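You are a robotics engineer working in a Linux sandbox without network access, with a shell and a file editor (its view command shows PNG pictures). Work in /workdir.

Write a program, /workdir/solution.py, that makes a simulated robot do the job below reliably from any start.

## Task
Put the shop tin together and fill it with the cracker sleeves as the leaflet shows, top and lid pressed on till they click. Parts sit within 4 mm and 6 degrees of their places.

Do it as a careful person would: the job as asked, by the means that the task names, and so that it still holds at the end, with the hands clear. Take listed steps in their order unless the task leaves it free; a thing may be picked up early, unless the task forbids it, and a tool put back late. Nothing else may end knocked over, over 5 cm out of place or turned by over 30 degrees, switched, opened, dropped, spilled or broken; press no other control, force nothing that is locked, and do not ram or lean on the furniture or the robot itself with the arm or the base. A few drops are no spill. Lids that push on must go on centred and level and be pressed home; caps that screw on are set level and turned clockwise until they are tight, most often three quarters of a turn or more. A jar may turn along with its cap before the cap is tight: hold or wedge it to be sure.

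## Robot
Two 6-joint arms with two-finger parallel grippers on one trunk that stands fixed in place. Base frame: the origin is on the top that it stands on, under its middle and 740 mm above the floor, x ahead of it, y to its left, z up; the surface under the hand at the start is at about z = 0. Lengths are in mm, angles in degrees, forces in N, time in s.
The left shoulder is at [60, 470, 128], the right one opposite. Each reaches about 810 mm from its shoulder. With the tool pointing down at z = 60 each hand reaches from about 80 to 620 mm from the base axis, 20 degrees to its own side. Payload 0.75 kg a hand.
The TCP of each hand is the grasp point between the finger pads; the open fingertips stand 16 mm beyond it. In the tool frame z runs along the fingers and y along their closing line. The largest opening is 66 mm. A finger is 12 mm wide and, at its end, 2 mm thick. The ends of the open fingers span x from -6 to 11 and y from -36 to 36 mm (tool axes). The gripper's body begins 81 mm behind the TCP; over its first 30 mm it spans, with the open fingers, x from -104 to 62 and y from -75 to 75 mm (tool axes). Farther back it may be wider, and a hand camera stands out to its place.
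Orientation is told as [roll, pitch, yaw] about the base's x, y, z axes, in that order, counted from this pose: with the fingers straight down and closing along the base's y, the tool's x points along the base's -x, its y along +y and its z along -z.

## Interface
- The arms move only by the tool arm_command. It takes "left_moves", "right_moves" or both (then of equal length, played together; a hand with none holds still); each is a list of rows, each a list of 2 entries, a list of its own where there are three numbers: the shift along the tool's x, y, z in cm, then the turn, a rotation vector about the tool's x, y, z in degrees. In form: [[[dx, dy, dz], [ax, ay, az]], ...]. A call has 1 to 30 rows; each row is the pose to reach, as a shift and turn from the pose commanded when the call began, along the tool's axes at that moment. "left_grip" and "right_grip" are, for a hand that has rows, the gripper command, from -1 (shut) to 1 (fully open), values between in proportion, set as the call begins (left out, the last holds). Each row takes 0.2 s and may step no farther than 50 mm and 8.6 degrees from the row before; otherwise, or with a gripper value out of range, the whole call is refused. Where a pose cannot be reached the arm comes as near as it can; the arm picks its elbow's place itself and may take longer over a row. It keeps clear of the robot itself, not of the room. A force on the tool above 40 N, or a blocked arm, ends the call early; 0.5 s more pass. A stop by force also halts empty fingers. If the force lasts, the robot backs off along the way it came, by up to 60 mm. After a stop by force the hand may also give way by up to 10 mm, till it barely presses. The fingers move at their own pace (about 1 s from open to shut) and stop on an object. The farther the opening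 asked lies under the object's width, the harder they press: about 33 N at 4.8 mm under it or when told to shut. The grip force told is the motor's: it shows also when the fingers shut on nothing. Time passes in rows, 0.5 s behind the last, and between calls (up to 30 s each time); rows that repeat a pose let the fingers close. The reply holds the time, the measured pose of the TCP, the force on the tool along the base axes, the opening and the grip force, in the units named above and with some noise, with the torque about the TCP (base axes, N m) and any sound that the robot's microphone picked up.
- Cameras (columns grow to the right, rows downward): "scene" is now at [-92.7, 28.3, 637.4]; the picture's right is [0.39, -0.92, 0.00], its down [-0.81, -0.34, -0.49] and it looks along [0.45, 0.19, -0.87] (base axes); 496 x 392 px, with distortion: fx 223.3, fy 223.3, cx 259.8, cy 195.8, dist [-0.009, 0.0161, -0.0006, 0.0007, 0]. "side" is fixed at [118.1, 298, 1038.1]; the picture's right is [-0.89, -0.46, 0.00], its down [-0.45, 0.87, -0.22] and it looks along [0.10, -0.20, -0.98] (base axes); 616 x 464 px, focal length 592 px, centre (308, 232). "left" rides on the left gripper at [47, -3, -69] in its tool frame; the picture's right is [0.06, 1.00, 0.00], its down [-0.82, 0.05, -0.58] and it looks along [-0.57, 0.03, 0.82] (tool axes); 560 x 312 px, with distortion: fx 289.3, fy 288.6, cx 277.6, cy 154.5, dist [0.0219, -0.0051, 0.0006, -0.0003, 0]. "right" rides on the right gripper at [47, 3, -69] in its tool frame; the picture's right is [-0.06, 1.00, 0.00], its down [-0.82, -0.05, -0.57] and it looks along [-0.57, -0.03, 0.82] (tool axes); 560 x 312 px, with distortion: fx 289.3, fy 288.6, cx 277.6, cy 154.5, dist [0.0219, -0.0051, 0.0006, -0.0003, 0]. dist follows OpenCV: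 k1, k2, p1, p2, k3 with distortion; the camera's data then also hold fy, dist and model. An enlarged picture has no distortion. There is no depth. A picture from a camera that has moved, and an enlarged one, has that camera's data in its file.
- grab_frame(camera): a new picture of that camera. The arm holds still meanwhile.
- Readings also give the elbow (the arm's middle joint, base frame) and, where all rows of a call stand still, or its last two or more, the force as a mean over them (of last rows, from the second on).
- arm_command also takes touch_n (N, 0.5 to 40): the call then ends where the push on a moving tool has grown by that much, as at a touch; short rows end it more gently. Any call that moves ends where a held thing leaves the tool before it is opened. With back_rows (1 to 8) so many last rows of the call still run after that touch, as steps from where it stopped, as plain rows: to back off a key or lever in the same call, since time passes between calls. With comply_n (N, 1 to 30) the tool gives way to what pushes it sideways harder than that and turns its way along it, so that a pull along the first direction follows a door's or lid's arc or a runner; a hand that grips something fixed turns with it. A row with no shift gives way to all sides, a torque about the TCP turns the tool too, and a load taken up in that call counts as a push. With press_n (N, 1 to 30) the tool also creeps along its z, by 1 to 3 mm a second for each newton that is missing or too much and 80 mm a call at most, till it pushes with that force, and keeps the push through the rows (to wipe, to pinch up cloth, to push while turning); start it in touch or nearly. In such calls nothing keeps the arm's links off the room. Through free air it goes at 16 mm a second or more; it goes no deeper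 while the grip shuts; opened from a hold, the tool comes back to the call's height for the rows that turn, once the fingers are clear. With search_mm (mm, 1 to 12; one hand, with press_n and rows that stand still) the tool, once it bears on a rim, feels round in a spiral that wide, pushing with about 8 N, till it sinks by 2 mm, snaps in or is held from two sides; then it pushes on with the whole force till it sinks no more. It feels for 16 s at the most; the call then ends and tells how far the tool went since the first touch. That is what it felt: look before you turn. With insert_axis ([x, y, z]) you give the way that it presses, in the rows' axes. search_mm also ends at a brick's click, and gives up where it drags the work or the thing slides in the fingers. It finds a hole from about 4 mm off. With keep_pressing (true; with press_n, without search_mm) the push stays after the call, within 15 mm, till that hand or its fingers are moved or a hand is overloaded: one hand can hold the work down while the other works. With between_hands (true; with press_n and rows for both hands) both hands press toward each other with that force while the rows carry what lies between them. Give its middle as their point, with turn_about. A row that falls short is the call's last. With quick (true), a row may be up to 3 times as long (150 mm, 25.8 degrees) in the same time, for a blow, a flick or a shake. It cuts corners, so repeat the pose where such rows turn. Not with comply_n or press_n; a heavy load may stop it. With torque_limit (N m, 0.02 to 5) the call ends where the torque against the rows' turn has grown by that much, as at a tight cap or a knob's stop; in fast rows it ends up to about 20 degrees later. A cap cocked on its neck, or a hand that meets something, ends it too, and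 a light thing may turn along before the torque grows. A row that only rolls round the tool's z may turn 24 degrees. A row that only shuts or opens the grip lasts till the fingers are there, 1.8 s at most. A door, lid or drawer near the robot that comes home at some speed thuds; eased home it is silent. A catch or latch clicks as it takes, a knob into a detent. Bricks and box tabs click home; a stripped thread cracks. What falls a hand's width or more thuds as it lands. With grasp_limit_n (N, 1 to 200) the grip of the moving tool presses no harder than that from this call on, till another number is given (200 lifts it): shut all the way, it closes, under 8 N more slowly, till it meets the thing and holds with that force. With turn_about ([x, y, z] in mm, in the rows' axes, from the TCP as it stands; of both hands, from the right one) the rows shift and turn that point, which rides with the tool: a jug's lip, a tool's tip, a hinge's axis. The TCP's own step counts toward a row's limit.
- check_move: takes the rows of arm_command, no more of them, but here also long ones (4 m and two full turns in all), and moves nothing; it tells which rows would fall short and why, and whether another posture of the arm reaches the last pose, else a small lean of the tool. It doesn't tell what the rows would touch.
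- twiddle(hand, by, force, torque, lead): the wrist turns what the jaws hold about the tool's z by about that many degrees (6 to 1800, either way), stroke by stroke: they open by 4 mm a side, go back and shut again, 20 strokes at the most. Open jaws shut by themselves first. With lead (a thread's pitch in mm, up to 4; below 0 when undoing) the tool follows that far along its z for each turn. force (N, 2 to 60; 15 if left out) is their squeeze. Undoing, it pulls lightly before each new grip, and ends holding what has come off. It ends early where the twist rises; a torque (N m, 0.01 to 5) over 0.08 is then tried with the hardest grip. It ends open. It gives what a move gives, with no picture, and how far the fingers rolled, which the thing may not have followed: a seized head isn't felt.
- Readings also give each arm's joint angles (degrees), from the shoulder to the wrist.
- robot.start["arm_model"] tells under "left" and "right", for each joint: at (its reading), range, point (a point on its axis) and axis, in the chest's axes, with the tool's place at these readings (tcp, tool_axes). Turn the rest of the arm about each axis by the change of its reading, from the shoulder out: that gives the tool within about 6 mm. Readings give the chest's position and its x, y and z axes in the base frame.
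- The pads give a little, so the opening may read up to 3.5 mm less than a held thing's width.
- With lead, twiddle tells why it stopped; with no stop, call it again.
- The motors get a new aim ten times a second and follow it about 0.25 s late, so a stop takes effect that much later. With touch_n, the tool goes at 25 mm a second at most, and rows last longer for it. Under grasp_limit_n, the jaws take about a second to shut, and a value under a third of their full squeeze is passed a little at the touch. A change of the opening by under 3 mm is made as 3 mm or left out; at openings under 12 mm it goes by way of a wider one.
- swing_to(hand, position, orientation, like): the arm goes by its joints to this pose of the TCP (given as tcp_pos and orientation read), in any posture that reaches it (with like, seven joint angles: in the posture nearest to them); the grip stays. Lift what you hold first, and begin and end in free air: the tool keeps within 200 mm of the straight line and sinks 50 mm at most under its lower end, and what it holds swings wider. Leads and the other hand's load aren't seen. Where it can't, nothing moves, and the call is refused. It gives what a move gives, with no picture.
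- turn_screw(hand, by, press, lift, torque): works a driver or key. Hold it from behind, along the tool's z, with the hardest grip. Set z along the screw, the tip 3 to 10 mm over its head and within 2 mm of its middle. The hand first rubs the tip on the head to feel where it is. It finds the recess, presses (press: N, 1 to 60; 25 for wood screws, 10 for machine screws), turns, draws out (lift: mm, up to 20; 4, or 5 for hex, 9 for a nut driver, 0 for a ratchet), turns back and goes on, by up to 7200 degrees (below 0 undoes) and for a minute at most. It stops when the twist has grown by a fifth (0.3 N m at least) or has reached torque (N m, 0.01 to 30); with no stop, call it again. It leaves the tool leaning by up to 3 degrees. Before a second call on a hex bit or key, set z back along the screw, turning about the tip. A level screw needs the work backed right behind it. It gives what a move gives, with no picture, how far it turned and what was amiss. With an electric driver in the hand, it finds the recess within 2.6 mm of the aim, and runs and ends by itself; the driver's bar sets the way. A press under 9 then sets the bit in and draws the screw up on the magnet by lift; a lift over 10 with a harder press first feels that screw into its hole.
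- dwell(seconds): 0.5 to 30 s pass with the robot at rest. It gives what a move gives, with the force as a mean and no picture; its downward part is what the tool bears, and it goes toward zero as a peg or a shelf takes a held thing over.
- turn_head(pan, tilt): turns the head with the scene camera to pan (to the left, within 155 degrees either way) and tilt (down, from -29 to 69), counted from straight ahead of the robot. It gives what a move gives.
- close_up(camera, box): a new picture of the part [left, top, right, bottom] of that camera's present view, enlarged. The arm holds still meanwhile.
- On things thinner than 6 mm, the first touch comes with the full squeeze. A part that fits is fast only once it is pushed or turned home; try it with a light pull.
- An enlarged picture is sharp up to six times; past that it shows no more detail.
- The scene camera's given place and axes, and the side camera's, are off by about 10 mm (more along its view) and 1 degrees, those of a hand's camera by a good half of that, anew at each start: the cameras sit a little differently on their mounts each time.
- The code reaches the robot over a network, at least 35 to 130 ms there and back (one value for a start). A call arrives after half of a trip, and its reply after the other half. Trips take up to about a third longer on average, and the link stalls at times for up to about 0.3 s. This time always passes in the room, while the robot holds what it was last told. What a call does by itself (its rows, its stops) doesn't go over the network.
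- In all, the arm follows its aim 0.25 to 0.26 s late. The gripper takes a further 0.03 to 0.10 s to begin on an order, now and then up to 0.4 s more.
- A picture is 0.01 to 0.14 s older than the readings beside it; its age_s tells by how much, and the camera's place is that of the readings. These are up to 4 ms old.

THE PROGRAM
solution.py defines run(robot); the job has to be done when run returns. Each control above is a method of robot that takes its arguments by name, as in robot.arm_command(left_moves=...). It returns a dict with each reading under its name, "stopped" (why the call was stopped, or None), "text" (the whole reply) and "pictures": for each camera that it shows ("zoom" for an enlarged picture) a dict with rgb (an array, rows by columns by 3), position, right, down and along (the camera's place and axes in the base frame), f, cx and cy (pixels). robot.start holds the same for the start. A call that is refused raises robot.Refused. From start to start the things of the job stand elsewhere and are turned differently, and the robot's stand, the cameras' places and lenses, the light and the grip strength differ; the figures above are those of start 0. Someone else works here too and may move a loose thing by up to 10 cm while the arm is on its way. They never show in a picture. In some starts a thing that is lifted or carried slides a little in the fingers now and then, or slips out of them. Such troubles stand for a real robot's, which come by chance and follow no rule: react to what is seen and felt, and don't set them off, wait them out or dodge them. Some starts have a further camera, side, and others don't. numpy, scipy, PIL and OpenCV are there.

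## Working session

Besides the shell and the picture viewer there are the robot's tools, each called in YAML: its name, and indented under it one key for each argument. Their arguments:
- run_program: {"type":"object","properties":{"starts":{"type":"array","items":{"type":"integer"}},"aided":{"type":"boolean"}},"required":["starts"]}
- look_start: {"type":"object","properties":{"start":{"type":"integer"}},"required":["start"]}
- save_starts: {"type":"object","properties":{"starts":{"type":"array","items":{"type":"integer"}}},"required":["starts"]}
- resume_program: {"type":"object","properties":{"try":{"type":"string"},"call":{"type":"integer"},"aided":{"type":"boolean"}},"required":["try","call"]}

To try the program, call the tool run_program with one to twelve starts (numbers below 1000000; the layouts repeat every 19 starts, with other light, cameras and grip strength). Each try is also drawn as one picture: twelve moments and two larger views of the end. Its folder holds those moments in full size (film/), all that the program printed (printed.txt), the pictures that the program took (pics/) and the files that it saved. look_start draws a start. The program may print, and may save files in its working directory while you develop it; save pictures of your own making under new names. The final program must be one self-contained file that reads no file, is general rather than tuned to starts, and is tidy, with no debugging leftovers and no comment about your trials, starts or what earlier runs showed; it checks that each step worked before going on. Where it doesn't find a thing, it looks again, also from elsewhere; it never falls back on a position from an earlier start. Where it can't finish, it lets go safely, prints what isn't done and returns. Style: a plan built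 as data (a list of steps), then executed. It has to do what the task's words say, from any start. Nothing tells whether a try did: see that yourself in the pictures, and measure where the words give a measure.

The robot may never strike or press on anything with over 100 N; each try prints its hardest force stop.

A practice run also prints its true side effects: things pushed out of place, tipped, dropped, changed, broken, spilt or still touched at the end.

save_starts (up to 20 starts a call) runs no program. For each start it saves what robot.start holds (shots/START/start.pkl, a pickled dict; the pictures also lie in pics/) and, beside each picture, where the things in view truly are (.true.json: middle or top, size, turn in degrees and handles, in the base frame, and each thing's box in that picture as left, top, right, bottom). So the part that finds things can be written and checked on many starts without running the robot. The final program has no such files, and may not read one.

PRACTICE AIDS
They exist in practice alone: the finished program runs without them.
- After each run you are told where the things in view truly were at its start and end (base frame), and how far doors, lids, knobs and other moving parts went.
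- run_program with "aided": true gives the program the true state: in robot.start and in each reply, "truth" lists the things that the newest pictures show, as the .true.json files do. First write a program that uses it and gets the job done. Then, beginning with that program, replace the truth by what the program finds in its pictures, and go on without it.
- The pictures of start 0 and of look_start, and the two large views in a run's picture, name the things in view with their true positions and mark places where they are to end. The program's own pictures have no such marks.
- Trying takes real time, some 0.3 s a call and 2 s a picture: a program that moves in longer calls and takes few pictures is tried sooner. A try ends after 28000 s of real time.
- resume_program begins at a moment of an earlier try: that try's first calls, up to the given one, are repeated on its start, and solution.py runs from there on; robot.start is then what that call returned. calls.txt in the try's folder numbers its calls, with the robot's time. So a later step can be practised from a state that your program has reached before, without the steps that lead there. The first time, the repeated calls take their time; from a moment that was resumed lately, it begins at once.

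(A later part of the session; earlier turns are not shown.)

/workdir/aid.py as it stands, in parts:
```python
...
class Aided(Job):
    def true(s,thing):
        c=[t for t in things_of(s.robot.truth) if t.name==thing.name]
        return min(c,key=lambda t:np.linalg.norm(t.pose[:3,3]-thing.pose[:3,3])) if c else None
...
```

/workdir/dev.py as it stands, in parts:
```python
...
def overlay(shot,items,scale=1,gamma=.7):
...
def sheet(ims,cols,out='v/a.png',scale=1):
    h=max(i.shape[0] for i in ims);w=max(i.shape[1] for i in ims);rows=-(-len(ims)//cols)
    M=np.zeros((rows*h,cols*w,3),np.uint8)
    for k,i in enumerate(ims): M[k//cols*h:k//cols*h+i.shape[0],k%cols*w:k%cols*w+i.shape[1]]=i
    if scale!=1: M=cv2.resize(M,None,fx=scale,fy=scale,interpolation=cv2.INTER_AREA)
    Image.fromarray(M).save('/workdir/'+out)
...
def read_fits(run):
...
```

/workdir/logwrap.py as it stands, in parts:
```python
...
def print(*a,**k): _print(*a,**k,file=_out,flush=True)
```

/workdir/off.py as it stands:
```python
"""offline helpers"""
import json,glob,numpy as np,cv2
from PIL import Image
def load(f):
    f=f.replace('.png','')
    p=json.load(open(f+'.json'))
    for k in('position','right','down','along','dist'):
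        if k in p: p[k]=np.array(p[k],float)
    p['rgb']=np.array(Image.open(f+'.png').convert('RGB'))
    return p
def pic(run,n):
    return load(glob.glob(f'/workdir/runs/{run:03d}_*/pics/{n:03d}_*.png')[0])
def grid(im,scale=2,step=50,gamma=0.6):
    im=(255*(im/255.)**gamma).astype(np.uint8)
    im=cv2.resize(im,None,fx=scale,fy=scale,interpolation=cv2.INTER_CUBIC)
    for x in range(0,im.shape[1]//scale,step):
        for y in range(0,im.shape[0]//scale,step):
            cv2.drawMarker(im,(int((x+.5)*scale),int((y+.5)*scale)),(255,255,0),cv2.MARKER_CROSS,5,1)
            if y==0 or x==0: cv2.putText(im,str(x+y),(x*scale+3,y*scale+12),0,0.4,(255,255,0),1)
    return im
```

```bash
cd /workdir && cat src/50_bench* src/60_choose* src/70_job*
```

```text
# ---------------------------------------------------------------- what stands on the table


class Thing:
    """A thing on the table, or on a carrier: the block, the tin or a hand."""

    def __init__(self, name, model, local, carrier=None):
        self.name, self.model, self.local, self.carrier = name, model, local, carrier

    @property
    def pose(self):
        return self.carrier.pose @ self.local if self.carrier else self.local

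    def put(self, pose, carrier):
        self.carrier, self.local = carrier, inv(carrier.pose) @ pose if carrier else pose

    def extent(self, margin):
        return Box(self.model.bounds.low - margin, self.model.bounds.high + margin, self.pose).corners


def score_of(found):
    return found.score


def on_table(shift, turn):
    return freedom([shift, shift, 0], [0, 0, turn])


class Bench:
    """The robot and all that it knows of the table."""

    def __init__(self, robot):
        self.robot = robot
        self.scene = Camera(robot, "scene", [8, 8, 10, 0.8, 0.8, 0.8])
        self.hands = [Hand(robot, "left"), Hand(robot, "right")]
        self.things, self.tin = [], None

    def solids(self, *left_out):
        """Everything that an arm could hit, without the given things and arms."""
        standing = [thing for thing in self.things if thing not in left_out and thing.carrier not in self.hands]
        return (FURNITURE + [hand.body() for hand in self.hands if hand not in left_out]
                + [solid for thing in standing for solid in thing.model.at(thing.pose)])

    def blockers(self, *left_out):
        """Everything that can hide a thing from a camera, without the given things."""
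        opaque = [thing for thing in self.things if thing not in left_out and not thing.model.clear]
        return (FURNITURE[1:] + [hand.body(load=False) for hand in self.hands]
                + [solid for thing in opaque for solid in thing.model.at(thing.pose)])

    def pause(self, seconds=0.5):
        reply = self.robot.dwell(seconds=seconds)
        for hand in self.hands:
            hand.note(reply)

    def park(self, *hands):
        for hand in hands:
            if abs(hand.angles - hand.rest).max() > 4:
                hand.travel(hand.rest, self.solids(hand))

    def measure(self, thing, cameras, spread, margin=14, pivot=None):
        """Fits the thing's model to a new picture from each camera."""
        shots = [camera.shoot(thing.extent(margin)) for camera in cameras]
        for shot in shots:
            shot.blockers = self.blockers(thing)
        return fit(shots, thing.model, thing.pose, spread, pivot)

    def find(self, thing, camera, shot, spots=TABLE, tries=5):
        """Searches the shot for a thing on the table and checks each candidate enlarged. Tells if it is there."""
        model, before = thing.model, thing.local
        shot.blockers = self.blockers(thing, *self.riders(thing))
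        claimed = [solid for other in self.things if other is not thing and other.model.colour == model.colour
                   and other.carrier is not thing for solid in other.model.at(other.pose)]
        parts = [(model, np.eye(4))] + [(rider.model, rider.local) for rider in self.riders(thing)
                                        if rider.model.colour == model.colour]
        best = (model.enough, before)
        for merit, guess in itertools.islice(search(shot, parts, spots, model.yaws, claimed), tries):
            thing.local = guess
            thing.local = self.measure(thing, [camera], on_table(8, 6 * (len(model.yaws) > 1)), 35).pose
            found = self.measure(thing, [camera], on_table(2, 2 * (len(model.yaws) > 1)))
            print("   cand", thing.name, round(merit, 2), round(found.score, 2), found.count, found.pose[:2, 3].round(), round(yaw_of(found.pose)))
            if found.count > 25 and found.score + merit > best[0]:
                best = (found.score + merit, found.pose)
            if best[0] > model.enough + 0.2:
                break
        thing.local = best[1]
        return best[1] is not before

    def riders(self, thing):
        return [other for other in self.things if other.carrier is thing]

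    def sight_tin(self, camera):
        """Where the camera sees the tin, whatever its own errors are."""
        shot = camera.shoot(self.tin.extent(35))
        shot.blockers = self.blockers(self.tin)
        guess = self.tin.pose
        spots = TABLE[np.linalg.norm(TABLE - guess[:3, 3], axis=1) < 50]
        found = fit([shot], TIN, guess, freedom(4, 2), apply(guess, [0, 0, 80]))
        for _, rough in itertools.islice(search(shot, [(TIN, np.eye(4))], spots, [yaw_of(guess)]), 1):
            if found.score < 0.45:
                found = max(found, fit([shot], TIN, rough, freedom(7, 3), apply(rough, [0, 0, 80])), key=score_of)
        return Sighting(camera, shot, fit([shot], TIN, found.pose, freedom(2, 1), apply(found.pose, [0, 0, 80])))

    def adjust(self, sightings):
        """Finds the errors of cameras and joints, and the tin's place, with which the sightings agree best."""
        cameras = [self.scene] + self.hands
        splits = np.cumsum([3] + [len(camera.doubt) for camera in cameras])[:-1]
        doubt = np.concatenate([[1e3] * 3] + [camera.doubt for camera in cameras])
        slopes = np.zeros((len(sightings), 6, len(doubt)))
        for rows, sighting in zip(slopes, sightings):
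            first = splits[cameras.index(sighting.camera)]
            rows[:, :3] = sighting.weight[:, [0, 1, 5]]
            rows[:, first:first + sighting.slopes.shape[1]] = sighting.slopes
        for _ in range(3):
            values = np.concatenate([[0] * 3] + [camera.error for camera in cameras])
            misses = np.array([sighting.miss(sighting.camera.error, self.tin.pose) for sighting in sightings])
            trust = np.ones(len(sightings))
            for _ in range(8):
                normal = np.einsum("s,sri,srj->ij", trust, slopes, slopes) + np.diag(doubt ** -2.0)
                step = -np.linalg.solve(normal, np.einsum("s,sri,sr->i", trust, slopes, misses) + values / doubt ** 2)
                left = np.linalg.norm(misses + slopes @ step, axis=1)
                trust = 1 / (1 + (left / 4) ** 2)
            (x, y, yaw), *errors = np.split(values + step, splits)
            self.tin.local = moved(self.tin.pose, np.array([x, y, 0, 0, 0, yaw]), self.tin.pose[:3, 3])
            for camera, error in zip(cameras, errors):
                camera.error = error
        return left

    def calibrate(self):
        """Looks at the tin from many postures of each arm, to learn where hands and cameras truly are."""
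        sightings = [self.sight_tin(self.scene)]
        for hand in self.hands:
            solids = self.solids(hand) + [Box([0, -700, 0], [900, 700, 130])]
            views = hand.viewpoints(apply(self.tin.pose, [0, 0, 70]), (240, 340), (35, 78))[:300]
            views = varied([view for view in views if hand.body(view).clearance(solids, 70) > 60], 10)
            good = 0
            for view in views[:1] + sorted(views[1:6], key=lambda angles: angles[5]) + views[6:]:
                hand.travel(view, solids, 45)
                if view is views[0]:
                    hand.balance(self.blockers())
                sighting = self.sight_tin(hand)
                if sighting.score > 0.36:
                    sightings.append(sighting)
                    misses = self.adjust(sightings)
                    good = sum(miss < 6 for miss, sighting in zip(misses, sightings) if sighting.camera is hand)
                if good == 6:
                    break
            self.park(hand)
            require(good >= 4, f"the {hand.name} camera does not make out the tin")
        return misses


def varied(postures, count):
    """Postures that differ as much as can be, beginning with a middling one."""
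    scaled = np.array(postures) * [2, 2, 1.5, 1, 1.5, 0.6]
    chosen = [cdist(scaled, [scaled.mean(0)]).argmin()]
    while len(chosen) < count:
        chosen.append(cdist(scaled, scaled[chosen]).min(1).argmax())
    return [postures[k] for k in chosen]


class Sighting:
    """The tin's pose as a camera saw it, and how that depends on the camera's errors."""

    def __init__(self, camera, shot, found):
        self.camera, self.told, self.score = camera, camera.told, found.score
        self.relative = inv(shot.pose) @ found.pose
        doubt = np.linalg.inv(found.information + 1e-3 * np.eye(6)) + np.diag([0.25] * 3 + [0.06] * 3) ** 2
        self.weight = np.linalg.cholesky(np.linalg.inv(doubt)).T
        nudged = [self.miss(camera.error + 0.01 * nudge, found.pose) for nudge in np.eye(len(camera.error))]
        self.slopes = (np.array(nudged) - self.miss(camera.error, found.pose)).T / 0.01

    def miss(self, error, tin):
        return self.weight @ twist_between(self.camera.corrected(self.told, error) @ self.relative, tin, tin[:3, 3])

# ---------------------------------------------------------------- choosing arm and grasp

Choice = collections.namedtuple("Choice", "cost hand thing grasp seat drop")
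BACK_OFF, HOVER = 70.0, 16.0


def raised(pose, height):
    return placed(z=height) @ pose


def backed(pose, distance):
    return pose @ placed(z=-distance)


def strain(hand, *stations):
    """How near its limits the arm comes along the stations (infinite beyond them), for stacks of poses."""
    angles, margin = (np.array(values) for values in zip(*(hand.reach(poses) for poses in stations)))
    margin = np.where(np.ptp(angles, axis=0).max(1) < 90, margin.min(0), 0)
    cost = np.where(margin > 3, 0.5 * np.maximum(14 - margin, 0), np.inf)
    return (cost + abs(angles[0] - hand.rest) @ [0, 0, 0, 0.02, 0, 0.006]).reshape(stations[0].shape[:-2])


def room(hand, pose, opening, solids):
    """The gap round the open hand at a pose and on its way back from there."""
    angles = hand.reach([backed(pose, distance) for distance in (0, 8, 20, 40)])[0]
    return hand.body(angles, opening, load=False).clearance(solids, 12)


def least_drop(hand, kind, place, solids):
    """How far above its seat the part must be let go for the fingers to stay clear."""
    for drop in np.arange(0, 34, 2.0):
        if room(hand, raised(place, drop), kind.release, solids) > 2:
            return drop
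    return np.inf


def choose(bench, things, step):
    """The easiest way to take one of the things and put it in the step's seat."""
    kind = KINDS[step.kind]
    seats = np.array([step.seat @ placed(yaw=yaw) for yaw in kind.turns])
    places = (bench.tin.pose @ seats)[:, None] @ kind.grasps
    lean = np.degrees(np.arccos(np.minimum(-kind.grasps[:, 2, 2], 1))) / 8 + abs(kind.grasps[:, 0, 3]) * (kind.name == "pane") / 15
    best = Choice(np.inf, *[None] * 5)
    for hand in bench.hands:
        solids, drops = bench.solids(*bench.hands), {}
        placing = strain(hand, places, raised(places, kind.entry + HOVER - step.seat[2, 3]), backed(places, 50))
        for thing in things:
            picks, rooms = thing.pose @ kind.grasps, {}
            costs = placing + lean + strain(hand, picks, backed(picks, BACK_OFF), raised(picks, 70))
            for seat, grasp in zip(*np.unravel_index(np.argsort(costs, axis=None), costs.shape)):
                if costs[seat, grasp] >= best.cost:
                    break
                if grasp not in rooms:
                    rooms[grasp] = room(hand, picks[grasp], kind.opening, solids)
                cost = costs[seat, grasp] + (max(7 - rooms[grasp], 0) if rooms[grasp] > 1 else np.inf)
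                if cost >= best.cost:
                    continue
                key = (np.round(places[seat, grasp], 2) + 0.0).tobytes()
                if key not in drops:
                    drops[key] = least_drop(hand, kind, places[seat, grasp], solids)
                cost += drops[key] / 4
                if cost < best.cost:
                    best = Choice(cost, hand, thing, kind.grasps[grasp], seats[seat], drops[key])
    require(best.hand, f"neither arm can bring {step.what} to the tin")
    return best

# ---------------------------------------------------------------- the job


class Job(Bench):
    def other(self, hand):
        return self.hands[1 - self.hands.index(hand)]

    def take(self, choice, kind):
        hand, thing = choice.hand, choice.thing
        hand.grip(FULL_OPENING)
        hand.travel(hand.reach(backed(thing.pose @ choice.grasp, BACK_OFF))[0][0], self.solids(hand))
        self.pause()
        self.confirm(thing, hand)
        pick = thing.pose @ choice.grasp
        hand.grip(kind.opening)
        hand.glide(backed(pick, 34))
        hand.settle(backed(pick, 34), 1.5)
        require(np.linalg.norm(hand.glide(pick, 10, free=False)) < 6, f"the fingers ran into the {thing.name}")
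        hand.settle(pick, 1.0)
        hand.grip(0, kind.squeeze)
        self.pause(1.0)
        hand.load = thing
        thing.put(thing.pose, hand)
        thing.local = inv(choice.grasp)
        heights = np.arange(170 - thing.pose[2, 3], 60, -10)
        lifts = np.array([raised(pick, height) for height in heights])
        hand.glide(raised(pick, 30), 8)
        hand.glide(lifts[np.argmax(hand.reach(lifts)[1] > 4)])

    def post(self, watcher, hand, thing, pose):
        """Brings the free hand to where its camera tells most about the thing, held in the given pose."""
        tool = pose @ inv(thing.local)
        sweep = hand.reach([tool, raised(tool, HOVER), raised(tool, -50), backed(raised(tool, -50), 60)])[0]
        solids = self.solids(*self.hands) + [hand.body(sweep)]
        blockers = ([solid for other in self.things if other is not thing and not other.model.clear
                     for solid in other.model.at(other.pose)] + [hand.body(sweep[0], load=False)])

        def knowledge(view):
            seen = sight(view, thing.model, pose)
            slopes = slopes_about(seen.points, seen.push, pose[:3, 3])
            return slopes.T @ slopes

        known = np.eye(6) / 9 + 0.5 * knowledge(View(self.scene.lens, self.scene.outlook().pose, blockers))
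        views = watcher.viewpoints(apply(pose, [0, 0, 5]), (230, 330), (27, 55))
        rated = []
        for view in views[np.argsort(np.linalg.norm(views - watcher.rest, axis=1))][:400]:
            body = watcher.body(view, FULL_OPENING)
            if body.clearance(solids, 50) > 40 and watcher.chain.forward(view)[0][2, 3] > 185:
                eye = watcher.chain.forward(view)[0] @ watcher.true_mount(watcher.error)
                doubt = np.diag(np.linalg.inv(known + knowledge(View(watcher.lens, eye, blockers + [body]))))
                rated.append((doubt @ [1, 1, 0.3, 1, 1, 1], view))
                if len(rated) == 60:
                    break
        require(rated, f"the {watcher.name} camera finds no place to watch from")
        watcher.travel(min(rated, key=lambda entry: entry[0])[1], self.solids(watcher), 30)

    def insert(self, choice, kind):
        hand, thing, watcher = choice.hand, choice.thing, self.other(choice.hand)
        entry = kind.entry - choice.seat[2, 3]
        tool = lambda height: raised(self.tin.pose @ choice.seat, height) @ inv(thing.local)
        hand.travel(hand.reach(tool(entry + HOVER))[0][0], self.solids(hand))
        self.post(watcher, hand, thing, raised(self.tin.pose @ choice.seat, entry))
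        for height in (entry + HOVER, entry + 4):
            hand.glide(tool(height), 6)
            hand.settle(tool(height), 0.7, thing.local[:3, 3])
            self.pause()
            self.watch(thing, [watcher, self.scene])
        hand.settle(tool(entry + 4), 0.7, thing.local[:3, 3])
        heights = [h for h in [entry - 3, entry - 10, *np.arange(entry - 22, 0, -14)] if h > choice.drop + 4]
        for height in heights + [choice.drop + 1]:
            short = hand.glide(tool(height), 4, free=False)
            print("   down", round(height), short.round(1), hand.force)
            if short[2] < -5:
                break
        hand.grip(kind.release)
        self.pause()
        hand.load = None
        thing.put(self.tin.pose @ choice.seat, self.tin)
        hand.glide(backed(hand.pose, 20), 6)
        hand.glide(backed(hand.pose, 40))
        self.pause()
        self.check(thing, [watcher, self.scene])
        self.park(watcher, hand)
```

```bash
cd /workdir && cat mk.sh logwrap.py aid.py ex_full.py ex2.py; echo -----; cat dev.py vf.py truth.py; ls runs
```

```text
#!/bin/bash
# mk.sh EX [RUN STATE [STARTRUN]]
cat src/[0-8]*.py logwrap.py aid.py $1 > solution.py
if [ -n "$2" ]; then python - "$2" "$3" "${4:-$2}" >> solution.py <<'P'
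import sys,pickle,base64,glob
g=lambda r:sorted(glob.glob('runs/'+r+'*'))[0]
st=pickle.load(open(g(sys.argv[1])+'/state%s.pkl'%sys.argv[2],'rb'));print('BLOB=%r'%base64.b64encode(pickle.dumps((pickle.load(open(g(sys.argv[3])+'/log.pkl','rb'))[0][3],st))));print('resume at',st['n'],file=sys.stderr)
P
fi
python -c "import ast;ast.parse(open('solution.py').read())"

import pickle as _pickle, time as _time
class Logged:
    def __init__(s,robot):
        s.r=robot; s.start=robot.start; s.Refused=robot.Refused; s.log=[]; s.n=0; s.truth={}; s.clock=0
        s.log.append((0,'start',{},s.strip(robot.start),0))
    def strip(s,r):
        s.clock=r.get('clock',s.clock); s.truth=r.get('truth',s.truth)
        r=dict(r); r['pictures']={c:{k:v for k,v in p.items() if k!='rgb'} for c,p in r.get('pictures',{}).items()}; return r
    def save(s): _pickle.dump(s.log,open('log.pkl','wb')); _pickle.dump(FITS,open('fits.pkl','wb'))
    def __getattr__(s,name):
        def call(**kw):
            s.n+=1; t=_time.time()
            try: r=getattr(s.r,name)(**kw)
            except s.Refused as e:
                s.log.append((s.n,name,kw,{'refused':str(e)},0)); raise
            s.log.append((s.n,name,kw,s.strip(r),_time.time()-t)); return r
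        return call
FITS=[]
def _dump(solids): return [('balls',s.balls.astype('f2')) if isinstance(s,Balls) else ('drum' if isinstance(s,Drum) else 'box',s.low,s.high,s.pose) for s in solids]
_shoot=Camera.shoot
def _shoot2(self,*a,**k):
    sh=_shoot(self,*a,**k); sh.tag=(self.robot.n,self.name,self.white.copy()); return sh
Camera.shoot=_shoot2
_fit=fit
def fit(shots,model,guess,spread,pivot=None,**k):
    F=_fit(shots,model,guess,spread,pivot,**k)
    FITS.append(dict(shots=[(s.tag,s.pose,_dump(s.blockers)) for s in shots],model=([n for n,v in globals().items() if v is model]+['?'])[0],guess=guess,spread=spread,pivot=pivot,fit=tuple(F)))
    return F
_out=open('out.txt','w')
_print=print
def print(*a,**k): _print(*a,**k,file=_out,flush=True)
NAMES={'blue shop tin':('tin',TIN),'clear pane':('pane',PANE),'white divider':('white divider',WHITE),'brown divider':('brown divider',BROWN),'green cracker sleeve':('green sleeve',GREEN),'pink cracker sleeve':('pink sleeve',PINK),'blue tin top':('top',TOP),'red tin lid':('lid',LID),'slotted block':('block',BLOCK)}
def things_of(tr):
    out=[]
    for t in tr:
        if t['name'] in NAMES:
            n,m=NAMES[t['name']];out.append(Thing(n,m,placed(*t['centre'][:2],round(t['centre'][2]-m.height/2),t['yaw'])))
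        elif 'leaflet' in t['name'] and abs(t['centre'][1])<200: out.append(Thing('leaflet',LEAFLET,placed(*t['centre'][:2],0,t['yaw'])))
    return out
class Aided(Job):
    def true(s,thing):
        c=[t for t in things_of(s.robot.truth) if t.name==thing.name]
        return min(c,key=lambda t:np.linalg.norm(t.pose[:3,3]-thing.pose[:3,3])) if c else None
    def confirm(s,thing,hand):
        t=thing.carrier or thing
        F=s.measure(t,[hand],on_table(3,2*(len(t.model.yaws)>1)),25); T=s.true(t)
        print('  confirm',t.name,round(F.score,2),F.count,twist_between(t.pose,F.pose,t.pose[:3,3]).round(1),'true-fit',(T.pose-F.pose)[:3,3].round(1) if T else None)
        t.local=F.pose
    def watch(s,thing,cams):
        F=s.measure(s.tin,cams,on_table(1.5,1)); d=twist_between(s.tin.pose,F.pose,F.pose[:3,3]); s.tin.local=F.pose
        P=thing.carrier.pose; G=s.measure(thing,cams,freedom([3,1.5,3],[1,2,1],P[:3,:3]),pivot=P[:3,3]); T=s.true(thing)
        print('  watch tin',round(F.score,2),d[[0,1,5]].round(1),thing.name,round(G.score,2),G.count,twist_between(thing.pose,G.pose,thing.pose[:3,3]).round(1),'true-assumed',(T.pose-thing.pose)[:3,3].round(1) if T else None,'open',thing.carrier.opening)
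        if G.score>.25: thing.put(G.pose,thing.carrier)
    def check(s,thing,cams):
        G=s.measure(thing,cams,freedom(2,1.5)); T=s.true(thing)
        print('  check',thing.name,round(G.score,2),G.count,twist_between(thing.pose,G.pose,thing.pose[:3,3]).round(1),'true-assumed',(T.pose-thing.pose)[:3,3].round(1) if T else None)

def dump(j,robot,tag):
    _pickle.dump(dict(n=robot.n,things=[(t.name,t.local,None if t.carrier is None else t.carrier.name) for t in j.things],cams=[(c.error,c.white,getattr(c,'lead',None),getattr(c,'command',None),getattr(c,'mount',None)) for c in [j.scene]+j.hands]),open('state%s.pkl'%tag,'wb'))
def restore(robot,cls):
    import base64
    start,st=_pickle.loads(base64.b64decode(BLOB));now=robot.start
    for c,p in start['pictures'].items(): p['rgb']=np.zeros((392,496,3) if c=='scene' else (312,560,3))
    robot.start=start;j=cls(robot)
    M={'tin':TIN,'block':BLOCK,'leaflet':LEAFLET}
    j.things=[Thing(n,M[n] if n in M else KINDS[n].model,l) for n,l,c in st['things']]
    for t,(n,l,c) in zip(j.things,st['things']):
        t.carrier=None if c is None else [x for x in j.things+j.hands if x.name==c][0]
        if t.carrier in j.hands: t.carrier.load=t
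    j.tin=j.things[0]
    for c,v in zip([j.scene]+j.hands,st['cams']):
        c.error,c.white=v[:2]
        if v[2] is not None: c.lead,c.command=v[2:4]
    j.pause();j.scene.shoot();return j
def run(robot):
    np.set_printoptions(linewidth=200,suppress=True,precision=2)
    robot=Logged(robot)
    try: go(robot)
    finally: robot.save()
def go(robot):
    np.set_printoptions(linewidth=200,suppress=True,precision=2)
    j=Aided(robot); j.things=[]
    for h in j.hands: h.travel(h.rest,j.solids(h))
    robot.turn_head(pan=0,tilt=55); j.scene.balance(j.blockers())
    area=np.array([[x,y,z] for x in(100,700) for y in(-380,480) for z in(0,130)])
    sh=j.scene.shoot(area)
    def get(name,m):
        t=Thing(name,m,np.eye(4)); j.things.append(t)
        if name=='block': j.things+=[Thing(n,KINDS[n].model,placed(0,y,12),t) for n,y in zip(['pane']*3+['white divider','brown divider'],SLOTS)]
        ok=j.find(t,j.scene,sh); T=j.true(t)
        print('find',name,ok,twist_between(T.pose,t.pose,T.pose[:3,3]).round(1) if T else t.pose[:3,3]); return t
    j.tin=get('tin',TIN); get('leaflet',LEAFLET)
    base=j.tin.pose; R=[]
    for k in range(4):
        j.tin.local=base@placed(yaw=90*k); R.append(j.measure(j.tin,[j.scene],freedom(3,1)).score)
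    print('turns',np.round(R,2)); j.tin.local=base@placed(yaw=90*np.argmax(R))
    T=j.true(j.tin).pose
    t0=_time.time(); m=j.calibrate(); print('calib',m.round(1),_time.time()-t0,robot.clock,'tin',twist_between(T,j.tin.pose,T[:3,3]))
    for c in [j.scene]+j.hands: print(c.name,c.error,c.white)
    sh=j.scene.shoot(area)
    for name,m in [('top',TOP),('lid',LID),('block',BLOCK)]+[('pink sleeve',PINK),('green sleeve',GREEN)]*2: get(name,m)
    for step in PLAN[:9]:
        _pickle.dump(dict(n=robot.n,things=[(t.name,t.local,None if t.carrier is None else t.carrier.name) for t in j.things],cams=[(c.error,c.white,getattr(c,'lead',None),getattr(c,'command',None),getattr(c,'mount',None)) for c in [j.scene]+j.hands]),open('state%d.pkl'%PLAN.index(step),'wb'))
        kind=KINDS[step.kind]
        c=choose(j,[t for t in j.things if t.name==step.kind and t.carrier is not j.tin],step)
        print(step.what,c.hand.name,'tilt',round(tilt_of(c.grasp)),'drop',c.drop,'call',robot.n,'clock',robot.clock,'real',round(_time.time()-t0))
        j.take(c,kind); j.insert(c,kind)
    for h in j.hands: print(h.lead)
def go(robot):
    j=restore(robot,Aided)
    t=[t for t in j.things if t.name=='green sleeve' and t.carrier is None][0];t.carrier=j.tin;t.local=PLAN[8].seat
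    for h in j.hands:
        P=h.reading;r=robot.swing_to(hand=h.name,position=P[:3,3].tolist(),orientation=orientation_of(P).tolist());h.note(r);h.command=P
        print('swing',r['clock'],twist_between(P,h.reading,P[:3,3]))
        h.lead=np.array([[-0.15, -1.2, -0.55, -0.4, -0.3, -0.4], [0.15, 0.6, 0.55, 0.4, 0.3, 0.4]])
    for step in PLAN[9:]:
        kind=KINDS[step.kind]
        choice=choose(j,[t for t in j.things if t.name==step.kind],step)
        hand,thing,watcher=choice.hand,choice.thing,j.other(choice.hand)
        print(step.what,hand.name,tilt_of(choice.grasp))
        j.take(choice,kind)
        entry=(115 if step.kind=='top' else j.things[2].pose[2,3]+51)-choice.seat[2,3]
        tool = lambda height: raised(j.tin.pose @ choice.seat, height) @ inv(thing.local)
        hand.travel(hand.reach(tool(entry + 32))[0][0], j.solids(hand))
        j.post(watcher, hand, thing, raised(j.tin.pose @ choice.seat, entry+10))
        for height in (entry + 30, entry + 5):
            hand.glide(tool(height), 6); hand.settle(tool(height), 0.7, thing.local[:3, 3]); j.pause(); j.watch(thing, [watcher, j.scene])
        hand.settle(tool(entry + 4), 0.7, thing.local[:3, 3])
        for height in np.arange(entry,-25,-4):
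            short = hand.glide(tool(height), 4, free=False)
            print("   down", round(height), short.round(1), hand.force, thing.pose[2,3].round(1),[x for x in robot.log[-1][3]['text'].split('\n') if 'ound' in x or 'click' in x])
            if short[2] < -7: break
        j.pause(); j.watch(thing, [watcher, j.scene])
        for f in (6,12,18,24,30):
            r=robot.arm_command(**{hand.name+'_moves':[[[0,0,0],[0,0,0]]]*12},press_n=f); hand.note(r)
            print('press',f,thing.pose[:3,3].round(1),hand.force,r['stopped'],[k for k in r['text'].split('\n') if not k.startswith(('left','right','chest','head','truth'))])
            j.watch(thing, [watcher, j.scene])
            if 'click' in r['text']: break
        P=hand.reading;r=robot.swing_to(hand=hand.name,position=P[:3,3].tolist(),orientation=orientation_of(P).tolist());hand.note(r);hand.command=P
        print('swing',r['clock'],twist_between(P,hand.reading,P[:3,3]),hand.force)
        hand.grip(kind.release); j.pause(); hand.load=None; thing.put(thing.pose,j.tin)
        hand.glide(backed(hand.pose, 20), 6); hand.glide(backed(hand.pose, 50)); j.pause()
        j.check(thing,[watcher,j.scene]); j.park(watcher,hand); dump(j,robot,step.kind)
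-----
import glob,time
from off import *
src=''.join(open(f).read()+'\n' for f in sorted(glob.glob('/workdir/src/[0-8]*.py')))
exec(compile(src,'src','exec'))
def overlay(shot,items,scale=1,gamma=.7):
    im=(255*np.clip(shot.rgb/220.,0,1)**gamma).astype(np.uint8)
    if scale!=1: im=cv2.resize(im,None,fx=scale,fy=scale,interpolation=cv2.INTER_CUBIC)
    im=np.ascontiguousarray(im)
    for it in items:
        model,pose=it[:2]; col=it[2] if len(it)>2 else (255,255,0)
        e,air=model.visible(apply(inv(pose),shot.pose[:3,3]))
        P=apply(pose,e[:,:3]);k=~cut_by(shot.blockers,shot.pose[:3,3],P)
        for q in np.rint((shot.project(P[k])+.5)*scale-.5).astype(int):
            if 0<=q[0]<im.shape[1] and 0<=q[1]<im.shape[0]: im[q[1],q[0]]=col; im[q[1],q[0]-1]=col
    return im
def sheet(ims,cols,out='v/a.png',scale=1):
    h=max(i.shape[0] for i in ims);w=max(i.shape[1] for i in ims);rows=-(-len(ims)//cols)
    M=np.zeros((rows*h,cols*w,3),np.uint8)
    for k,i in enumerate(ims): M[k//cols*h:k//cols*h+i.shape[0],k%cols*w:k%cols*w+i.shape[1]]=i
    if scale!=1: M=cv2.resize(M,None,fx=scale,fy=scale,interpolation=cv2.INTER_AREA)
    Image.fromarray(M).save('/workdir/'+out)
import pickle
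def read_log(run):
    L=pickle.load(open(run+'/log.pkl','rb'))
    files=[f for f in sorted(glob.glob(run+'/pics/*.png'),key=lambda f:int(f.split('/')[-1].split('_')[0])) if '/000_' not in f];k=0
    for l in L[1:]:
        for c in l[3].get('pictures',{}):
            l[3]['file']=files[k];k+=1
    return L
def scatter(sets,xr,yr,size=640,step=.25,labels=True):
    im=np.full((size,size,3),255,np.uint8);px=lambda x,y:(int((x-xr[0])/(xr[1]-xr[0])*size),int((yr[1]-y)/(yr[1]-yr[0])*size))
    for x in np.arange(np.ceil(xr[0]/step)*step,xr[1],step): cv2.line(im,px(x,yr[0]),px(x,yr[1]),(220,220,220));cv2.putText(im,'%g'%round(x,3),(px(x,0)[0]+1,size-4),0,.35,(0,0,0))
    for y in np.arange(np.ceil(yr[0]/step)*step,yr[1],step): cv2.line(im,px(xr[0],y),px(xr[1],y),(220,220,220));cv2.putText(im,'%g'%round(y,3),(1,px(0,y)[1]-1),0,.35,(0,0,0))
    for k,(n,x,y,c) in enumerate(sets):
        for a,b in zip(x,y): cv2.circle(im,px(a,b),1,c,-1)
        if labels: cv2.putText(im,n,(size-130,14+14*k),0,.45,c)
    return im
def _solid(d): return Balls(d[1].astype(float)) if d[0]=='balls' else Drum(d[2][0],d[1][2],d[2][2],d[3]) if d[0]=='drum' else Box(*d[1:])
def read_fits(run):
    run=run if '/' in run else sorted(glob.glob('/workdir/runs/'+run+'*'))[0]
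    L=read_log(run);byn={l[0]:l for l in L};F=pickle.load(open(run+'/fits.pkl','rb'))
    for f in F:
        def shots(f=f):
            out=[]
            for (n,cam,white),pose,bl in f['shots']:
                sh=Shot(load(byn[n][3]['file']),pose,white,[_solid(d) for d in bl]);sh.tag=(n,cam);out.append(sh)
            return out
        f['load']=shots;f['n']=f['shots'][0][0][0];f['cams']=[s[0][1] for s in f['shots']];f['fit']=Fit(*f['fit'])
    return L,F
"""vf.py RUN idx.. : overlays of logged fits (yellow fit, cyan guess with g)"""
from dev import *
import sys
L,F=read_fits(sys.argv[1])
if len(sys.argv)==2:
    print(' '.join('%d:%s/%s/%.2f'%(k,f['model'],''.join(c[0] for c in f['cams']),f['fit'].score) for k,f in enumerate(F)))
else:
    ims=[]
    for a in sys.argv[2:]:
        f=F[int(a.rstrip('gn'))];m=globals()[f['model']]
        for sh in f['load'](): ims.append(overlay(sh,[] if a[-1]=='n' else [(m,f['fit'].pose)]+([(m,f['guess'],(0,255,255))] if a[-1]=='g' else [])))
    sheet(ims,min(3,len(ims)) if len(ims)!=4 else 2)
from dev import *
NAMES={'blue shop tin':('tin',TIN),'clear pane':('pane',PANE),'white divider':('white divider',WHITE),'brown divider':('brown divider',BROWN),'green cracker sleeve':('green sleeve',GREEN),'pink cracker sleeve':('pink sleeve',PINK),'blue tin top':('top',TOP),'red tin lid':('lid',LID),'slotted block':('block',BLOCK)}
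def layout(s):
    th={}
    for f in glob.glob(f'/workdir/shots/{s}/pics/*.true.json'):
        for t in json.load(open(f))['things']: th[(t['name'],tuple(t['centre']))]=t
    return list(th.values())
def things_of(tr):
    out=[]
    for t in tr:
        if t['name'] in NAMES:
            n,m=NAMES[t['name']];out.append(Thing(n,m,placed(*t['centre'][:2],round(t['centre'][2]-m.height/2),t['yaw'])))
        elif 'leaflet' in t['name'] and abs(t['centre'][1])<200: out.append(Thing('leaflet',LEAFLET,placed(*t['centre'][:2],0,t['yaw'])))
    return out
002_start0
003_start0
004_start0
005_start0
005_start1
005_start7
006_start0
007_start0
008_start0
009_start0
010_start0
```

```bash
cd /workdir && cat runs/010_start0/out.txt | cut -c1-260 | head -80; ls runs/010_start0 runs/010_start0/pics | head -20; python vf.py 010; python - <<'E'
import json,glob
seen={}
for f in glob.glob('shots/0/pics/*.true.json'):
    for t in json.load(open(f))['things']: seen[t['name']]=t
for n,t in seen.items(): print({k:v for k,v in t.items() if k!='box'})
E
```

```text
swing 1045.8 [-0.1 -0.1 -0.1  0.1 -0.  -0. ]
swing 1046.6 [ 0.  -0.1 -0.2  0.   0.   0. ]
the top right 8.000000000000027
  confirm top 0.31 215 [-0.5 -2.2  0.   0.   0.  -0.1] true-fit [4.8 2.7 1. ]
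  watch tin 0.51 [-0.2 -0.5 -0.3] top 0.32 805 [ 1.7 -0.4 -2.4 -0.2 -0.6  3. ] true-assumed [1.8 1.2 0.9] open 3.4
  watch tin 0.56 [-0.1  0.3  0.2] top 0.32 860 [-1.   0.1  0.7  0.3  1.6  0.1] true-assumed [0.3 1.4 2.8] open 3.2
   down 14 [0.7 0.3 1.2] [-2.9 -5.3 -0.2] 113.6 []
   down 10 [-1.1 -0.9  1.1] [ 7.7 15.4  3.1] 110.0 []
   down 6 [-0.5 -0.   0.2] [11.  18.2  3.4] 106.8 []
   down 2 [-1.1 -0.  -2.2] [2.2 2.7 5. ] 105.3 []
   down -2 [-1.7 -0.  -4.7] [-1.  -4.   9.3] 103.8 []
   down -6 [-1.8 -0.  -8.5] [ 4.4  9.2 19.7] 103.6 []
  watch tin 0.56 [ 0.1  0.2 -0. ] top 0.32 804 [-0.1  0.1 -1.8 -0.2  0.4  0. ] true-assumed [0.5 1.2 3.4] open 3.4
press 6 [309.7  38.9 102.3] [ 2.   2.  12.6] None ['clock: 1119.2']
  watch tin 0.57 [ 0.  0. -0.] top 0.34 853 [-2.  -0.2  2.1  0.1  0.4  0. ] true-assumed [0.3 1.1 4.7] open 3.2
press 12 [308.4  39.2 104.2] [ 5.1  8.7 20.6] None ['clock: 1123.4']
  watch tin 0.58 [-0.1  0.  -0.1] top 0.33 857 [-0.6 -0.1  0.5  0.1  0.2  0.3] true-assumed [2.6 0.8 2.8] open 3.2
press 18 [308.1  39.7 104.7] [ 3.1  6.3 23.6] None ['clock: 1127.5']
  watch tin 0.59 [0.1 0.2 0.1] top 0.33 854 [-0.2 -0.3 -0.1 -0.4  0.2 -0. ] true-assumed [2.9 0.3 2.3] open 3.2
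press 24 [309.   40.5 104.7] [ 1.4  2.3 29.3] None ['clock: 1131.4']
  watch tin 0.59 [0.3 0.4 0.1] top 0.34 803 [ 1.5 -0.6 -2.5 -1.3  0.2 -0.4] true-assumed [2.  0.5 1.3] open 3.2
press 30 [312.1  41.7  99. ] [-2.3 -1.5 35.5] None ['clock: 1135.5']
  watch tin 0.6 [0.3 0.7 0.1] top 0.34 779 [-1.  -1.   3.1 -0.5  0.5 -0.6] true-assumed [-0.1  0.3  7. ] open 3.2
swing 1137.4 [ 0.1   0.    0.3  -0.16 -0.11  0.46] [-1.2 -2.8 10.6]
  check top 0.32 986 [ 0.2 -3.   1.9 -0.2  0.2 -0.1] true-assumed [ 3.5 -1.6  4.2]
the lid left 0.0
  confirm lid 0.61 90 [ 5.6 -0.8  0.   0.   0.   0. ] true-fit [-4.4  3.6  0. ]
  watch tin 0.58 [0.2 0.5 0.3] lid 0.53 280 [ 0.   0.4  3.6  2.1  0.5 -0. ] true-assumed [3.1 0.6 2.6] open 24.4
  watch tin 0.56 [0.1 0.1 0.1] lid 0.51 271 [ 1.7 -0.6 -1.2 -1.3 -1.9  0. ] true-assumed [ 2.4  0.5 -0.6] open 24.4
   down 16 [-0.   0.1 -2.7] [  9.5 -15.3   6.1] 156.6 []
   down 12 [-0.1 -0.5 -1.5] [ 2.3 -3.7  5.4] 151.4 []
   down 8 [-0.8 -0.  -0.2] [-0.1  0.6  5.2] 146.0 []
   down 4 [-0.5  0.  -4.1] [ 10.1 -14.4   6.4] 146.0 []
   down 0 [-1.3  0.5 -6.6] [ 0.3 -2.5 13.5] 144.5 []
   down -4 [ -1.2   0.9 -10.1] [ 6.2 -9.5 20. ] 144.0 []
  watch tin 0.56 [-0.  -0.1 -0. ] lid 0.57 229 [-0.3  0.2 -2.   1.2  3.5 -0. ] true-assumed [1.6 1.3 0.1] open 24.4
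press 6 [309.6  39.3 142.4] [ 0.5  0.7 12. ] None ['clock: 1229.2']
  watch tin 0.56 [ 0.1 -0.  -0. ] lid 0.55 228 [ 0.3 -0.1 -0.2 -0.1 -0.3  0. ] true-assumed [2.4 0.7 2.6] open 24.4
press 12 [310.4  38.4 141.7] [ 4.2 -5.  20.2] None ['clock: 1232.9']
  watch tin 0.56 [-0.1 -0.1 -0. ] lid 0.56 226 [-0.3  0.3  0.1  0.5  0.1 -0. ] true-assumed [1.6 1.6 2.3] open 24.4
press 18 [310.2  39.1 140.9] [ 2.8 -1.2 21.7] None ['clock: 1236.7', 'heard: snap']
  watch tin 0.56 [ 0.1 -0.1  0. ] lid 0.56 223 [ 0.  -0.1  0.1  0.5 -0.1 -0. ] true-assumed [1.8 0.9 3.1] open 24.4
press 24 [310.5  38.9 139.8] [ 2.8 -4.  32.7] None ['clock: 1240.5', 'heard: snap']
  watch tin 0.57 [ 0.1 -0.4 -0.1] lid 0.55 221 [-0.3  0.4  0.2  0.7  0.4 -0. ] true-assumed [1.5 1.1 3.2] open 24.4
press 30 [310.4  38.3 138.3] [ 2.9 -1.9 36.1] None ['clock: 1244.2']
  watch tin 0.56 [ 0.  -0.2  0. ] lid 0.57 216 [-0.2  0.8  1.5  0.6  0.3 -0. ] true-assumed [1.6 1.7 4.7] open 24.4
swing 1246.2 [-0.   -0.3   0.2  -0.08 -0.06 -0.  ] [ 0.6  0.  10.2]
  check lid 0.56 260 [ 7.7  5.1  0.  -0.4 -1.9  0. ] true-assumed [9.8 6.2 2. ]
runs/010_start0:
calls.txt
film
film.png
fits.pkl
log.pkl
out.txt
pics
printed.txt
solution.py
statelid.pkl
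statetop.pkl

runs/010_start0/pics:
711_zoom.json
711_zoom.png
717_zoom.json
717_zoom.png
738_zoom.json
738_zoom.png
0:TOP/r/0.31 1:TIN/ls/0.51 2:TOP/ls/0.32 3:TIN/ls/0.56 4:TOP/ls/0.32 5:TIN/ls/0.56 6:TOP/ls/0.32 7:TIN/ls/0.57 8:TOP/ls/0.34 9:TIN/ls/0.58 10:TOP/ls/0.33 11:TIN/ls/0.59 12:TOP/ls/0.33 13:TIN/ls/0.59 14:TOP/ls/0.34 15:TIN/ls/0.60 16:TOP/ls/0.34 17:TOP/ls/0.32 18:LID/l/0.61 19:TIN/rs/0.58 20:LID/rs/0.53 21:TIN/rs/0.56 22:LID/rs/0.51 23:TIN/rs/0.56 24:LID/rs/0.57 25:TIN/rs/0.56 26:LID/rs/0.55 27:TIN/rs/0.56 28:LID/rs/0.56 29:TIN/rs/0.56 30:LID/rs/0.56 31:TIN/rs/0.57 32:LID/rs/0.55 33:TIN/rs/0.56 34:LID/rs/0.57 35:LID/rs/0.56
{'name': 'blue shop tin', 'centre': [310.0, 41.0, 58.0], 'size': [142.0, 142.0, 115.0], 'yaw': -87.0, 'tilt': 0, 'foot_top_z': [0.0, 115.0]}
{'name': 'clear pane', 'centre': [304.0, 283.0, 74.0], 'size': [104.0, 3.0, 124.0], 'yaw': -102.0, 'tilt': 2, 'foot_top_z': [12.0, 136.0]}
{'name': 'white divider', 'centre': [345.0, 274.0, 62.0], 'size': [118.0, 3.0, 100.0], 'yaw': -102.0, 'tilt': 0, 'foot_top_z': [12.0, 112.0]}
{'name': 'brown divider', 'centre': [390.0, 265.0, 62.0], 'size': [118.0, 3.0, 100.0], 'yaw': -102.0, 'tilt': 0, 'foot_top_z': [12.0, 112.0]}
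{'name': 'green cracker sleeve', 'centre': [438.0, 9.0, 63.0], 'size': [50.0, 50.0, 126.0], 'yaw': 122.0, 'tilt': 0, 'foot_top_z': [0.0, 126.0]}
{'name': 'pink cracker sleeve', 'centre': [451.0, -89.0, 63.0], 'size': [50.0, 50.0, 126.0], 'yaw': -82.0, 'tilt': 0, 'foot_top_z': [0.0, 126.0]}
{'name': 'blue tin top', 'centre': [303.0, -140.0, 26.0], 'size': [144.0, 144.0, 51.0], 'yaw': 1.0, 'tilt': 0, 'foot_top_z': [0.0, 51.0]}
{'name': 'red tin lid', 'centre': [355.0, 440.0, 20.0], 'size': [99.0, 99.0, 40.0], 'yaw': -2.0, 'tilt': 0, 'foot_top_z': [0.0, 40.0]}
{'name': 'slotted block', 'centre': [301.0, 283.0, 17.0], 'size': [100.0, 216.0, 34.0], 'yaw': -102.0, 'tilt': 0, 'foot_top_z': [0.0, 34.0]}
{'name': 'small green cracker', 'centre': [441.0, -285.0, 14.0], 'size': [55.0, 55.0, 12.0], 'yaw': 50.0, 'tilt': 0, 'foot_top_z': [8.0, 20.0]}
```

```bash
cd /workdir && python - <<'E'
from dev import *
L,F=read_fits('010')
ims=[]
for k in (0,2,4,17):
    for sh in F[k]['load']():
        ims.append(overlay(sh,[]))
print([i.shape for i in ims])
sheet(ims,3,'v/a.png')
ims=[]
for k in (18,20,22,35):
    for sh in F[k]['load']():
        ims.append(overlay(sh,[]))
sheet(ims,3,'v/b.png')
E
```

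```text
[(312, 560, 3), (312, 560, 3), (388, 496, 3), (312, 560, 3), (388, 496, 3), (312, 560, 3), (388, 496, 3)]
```

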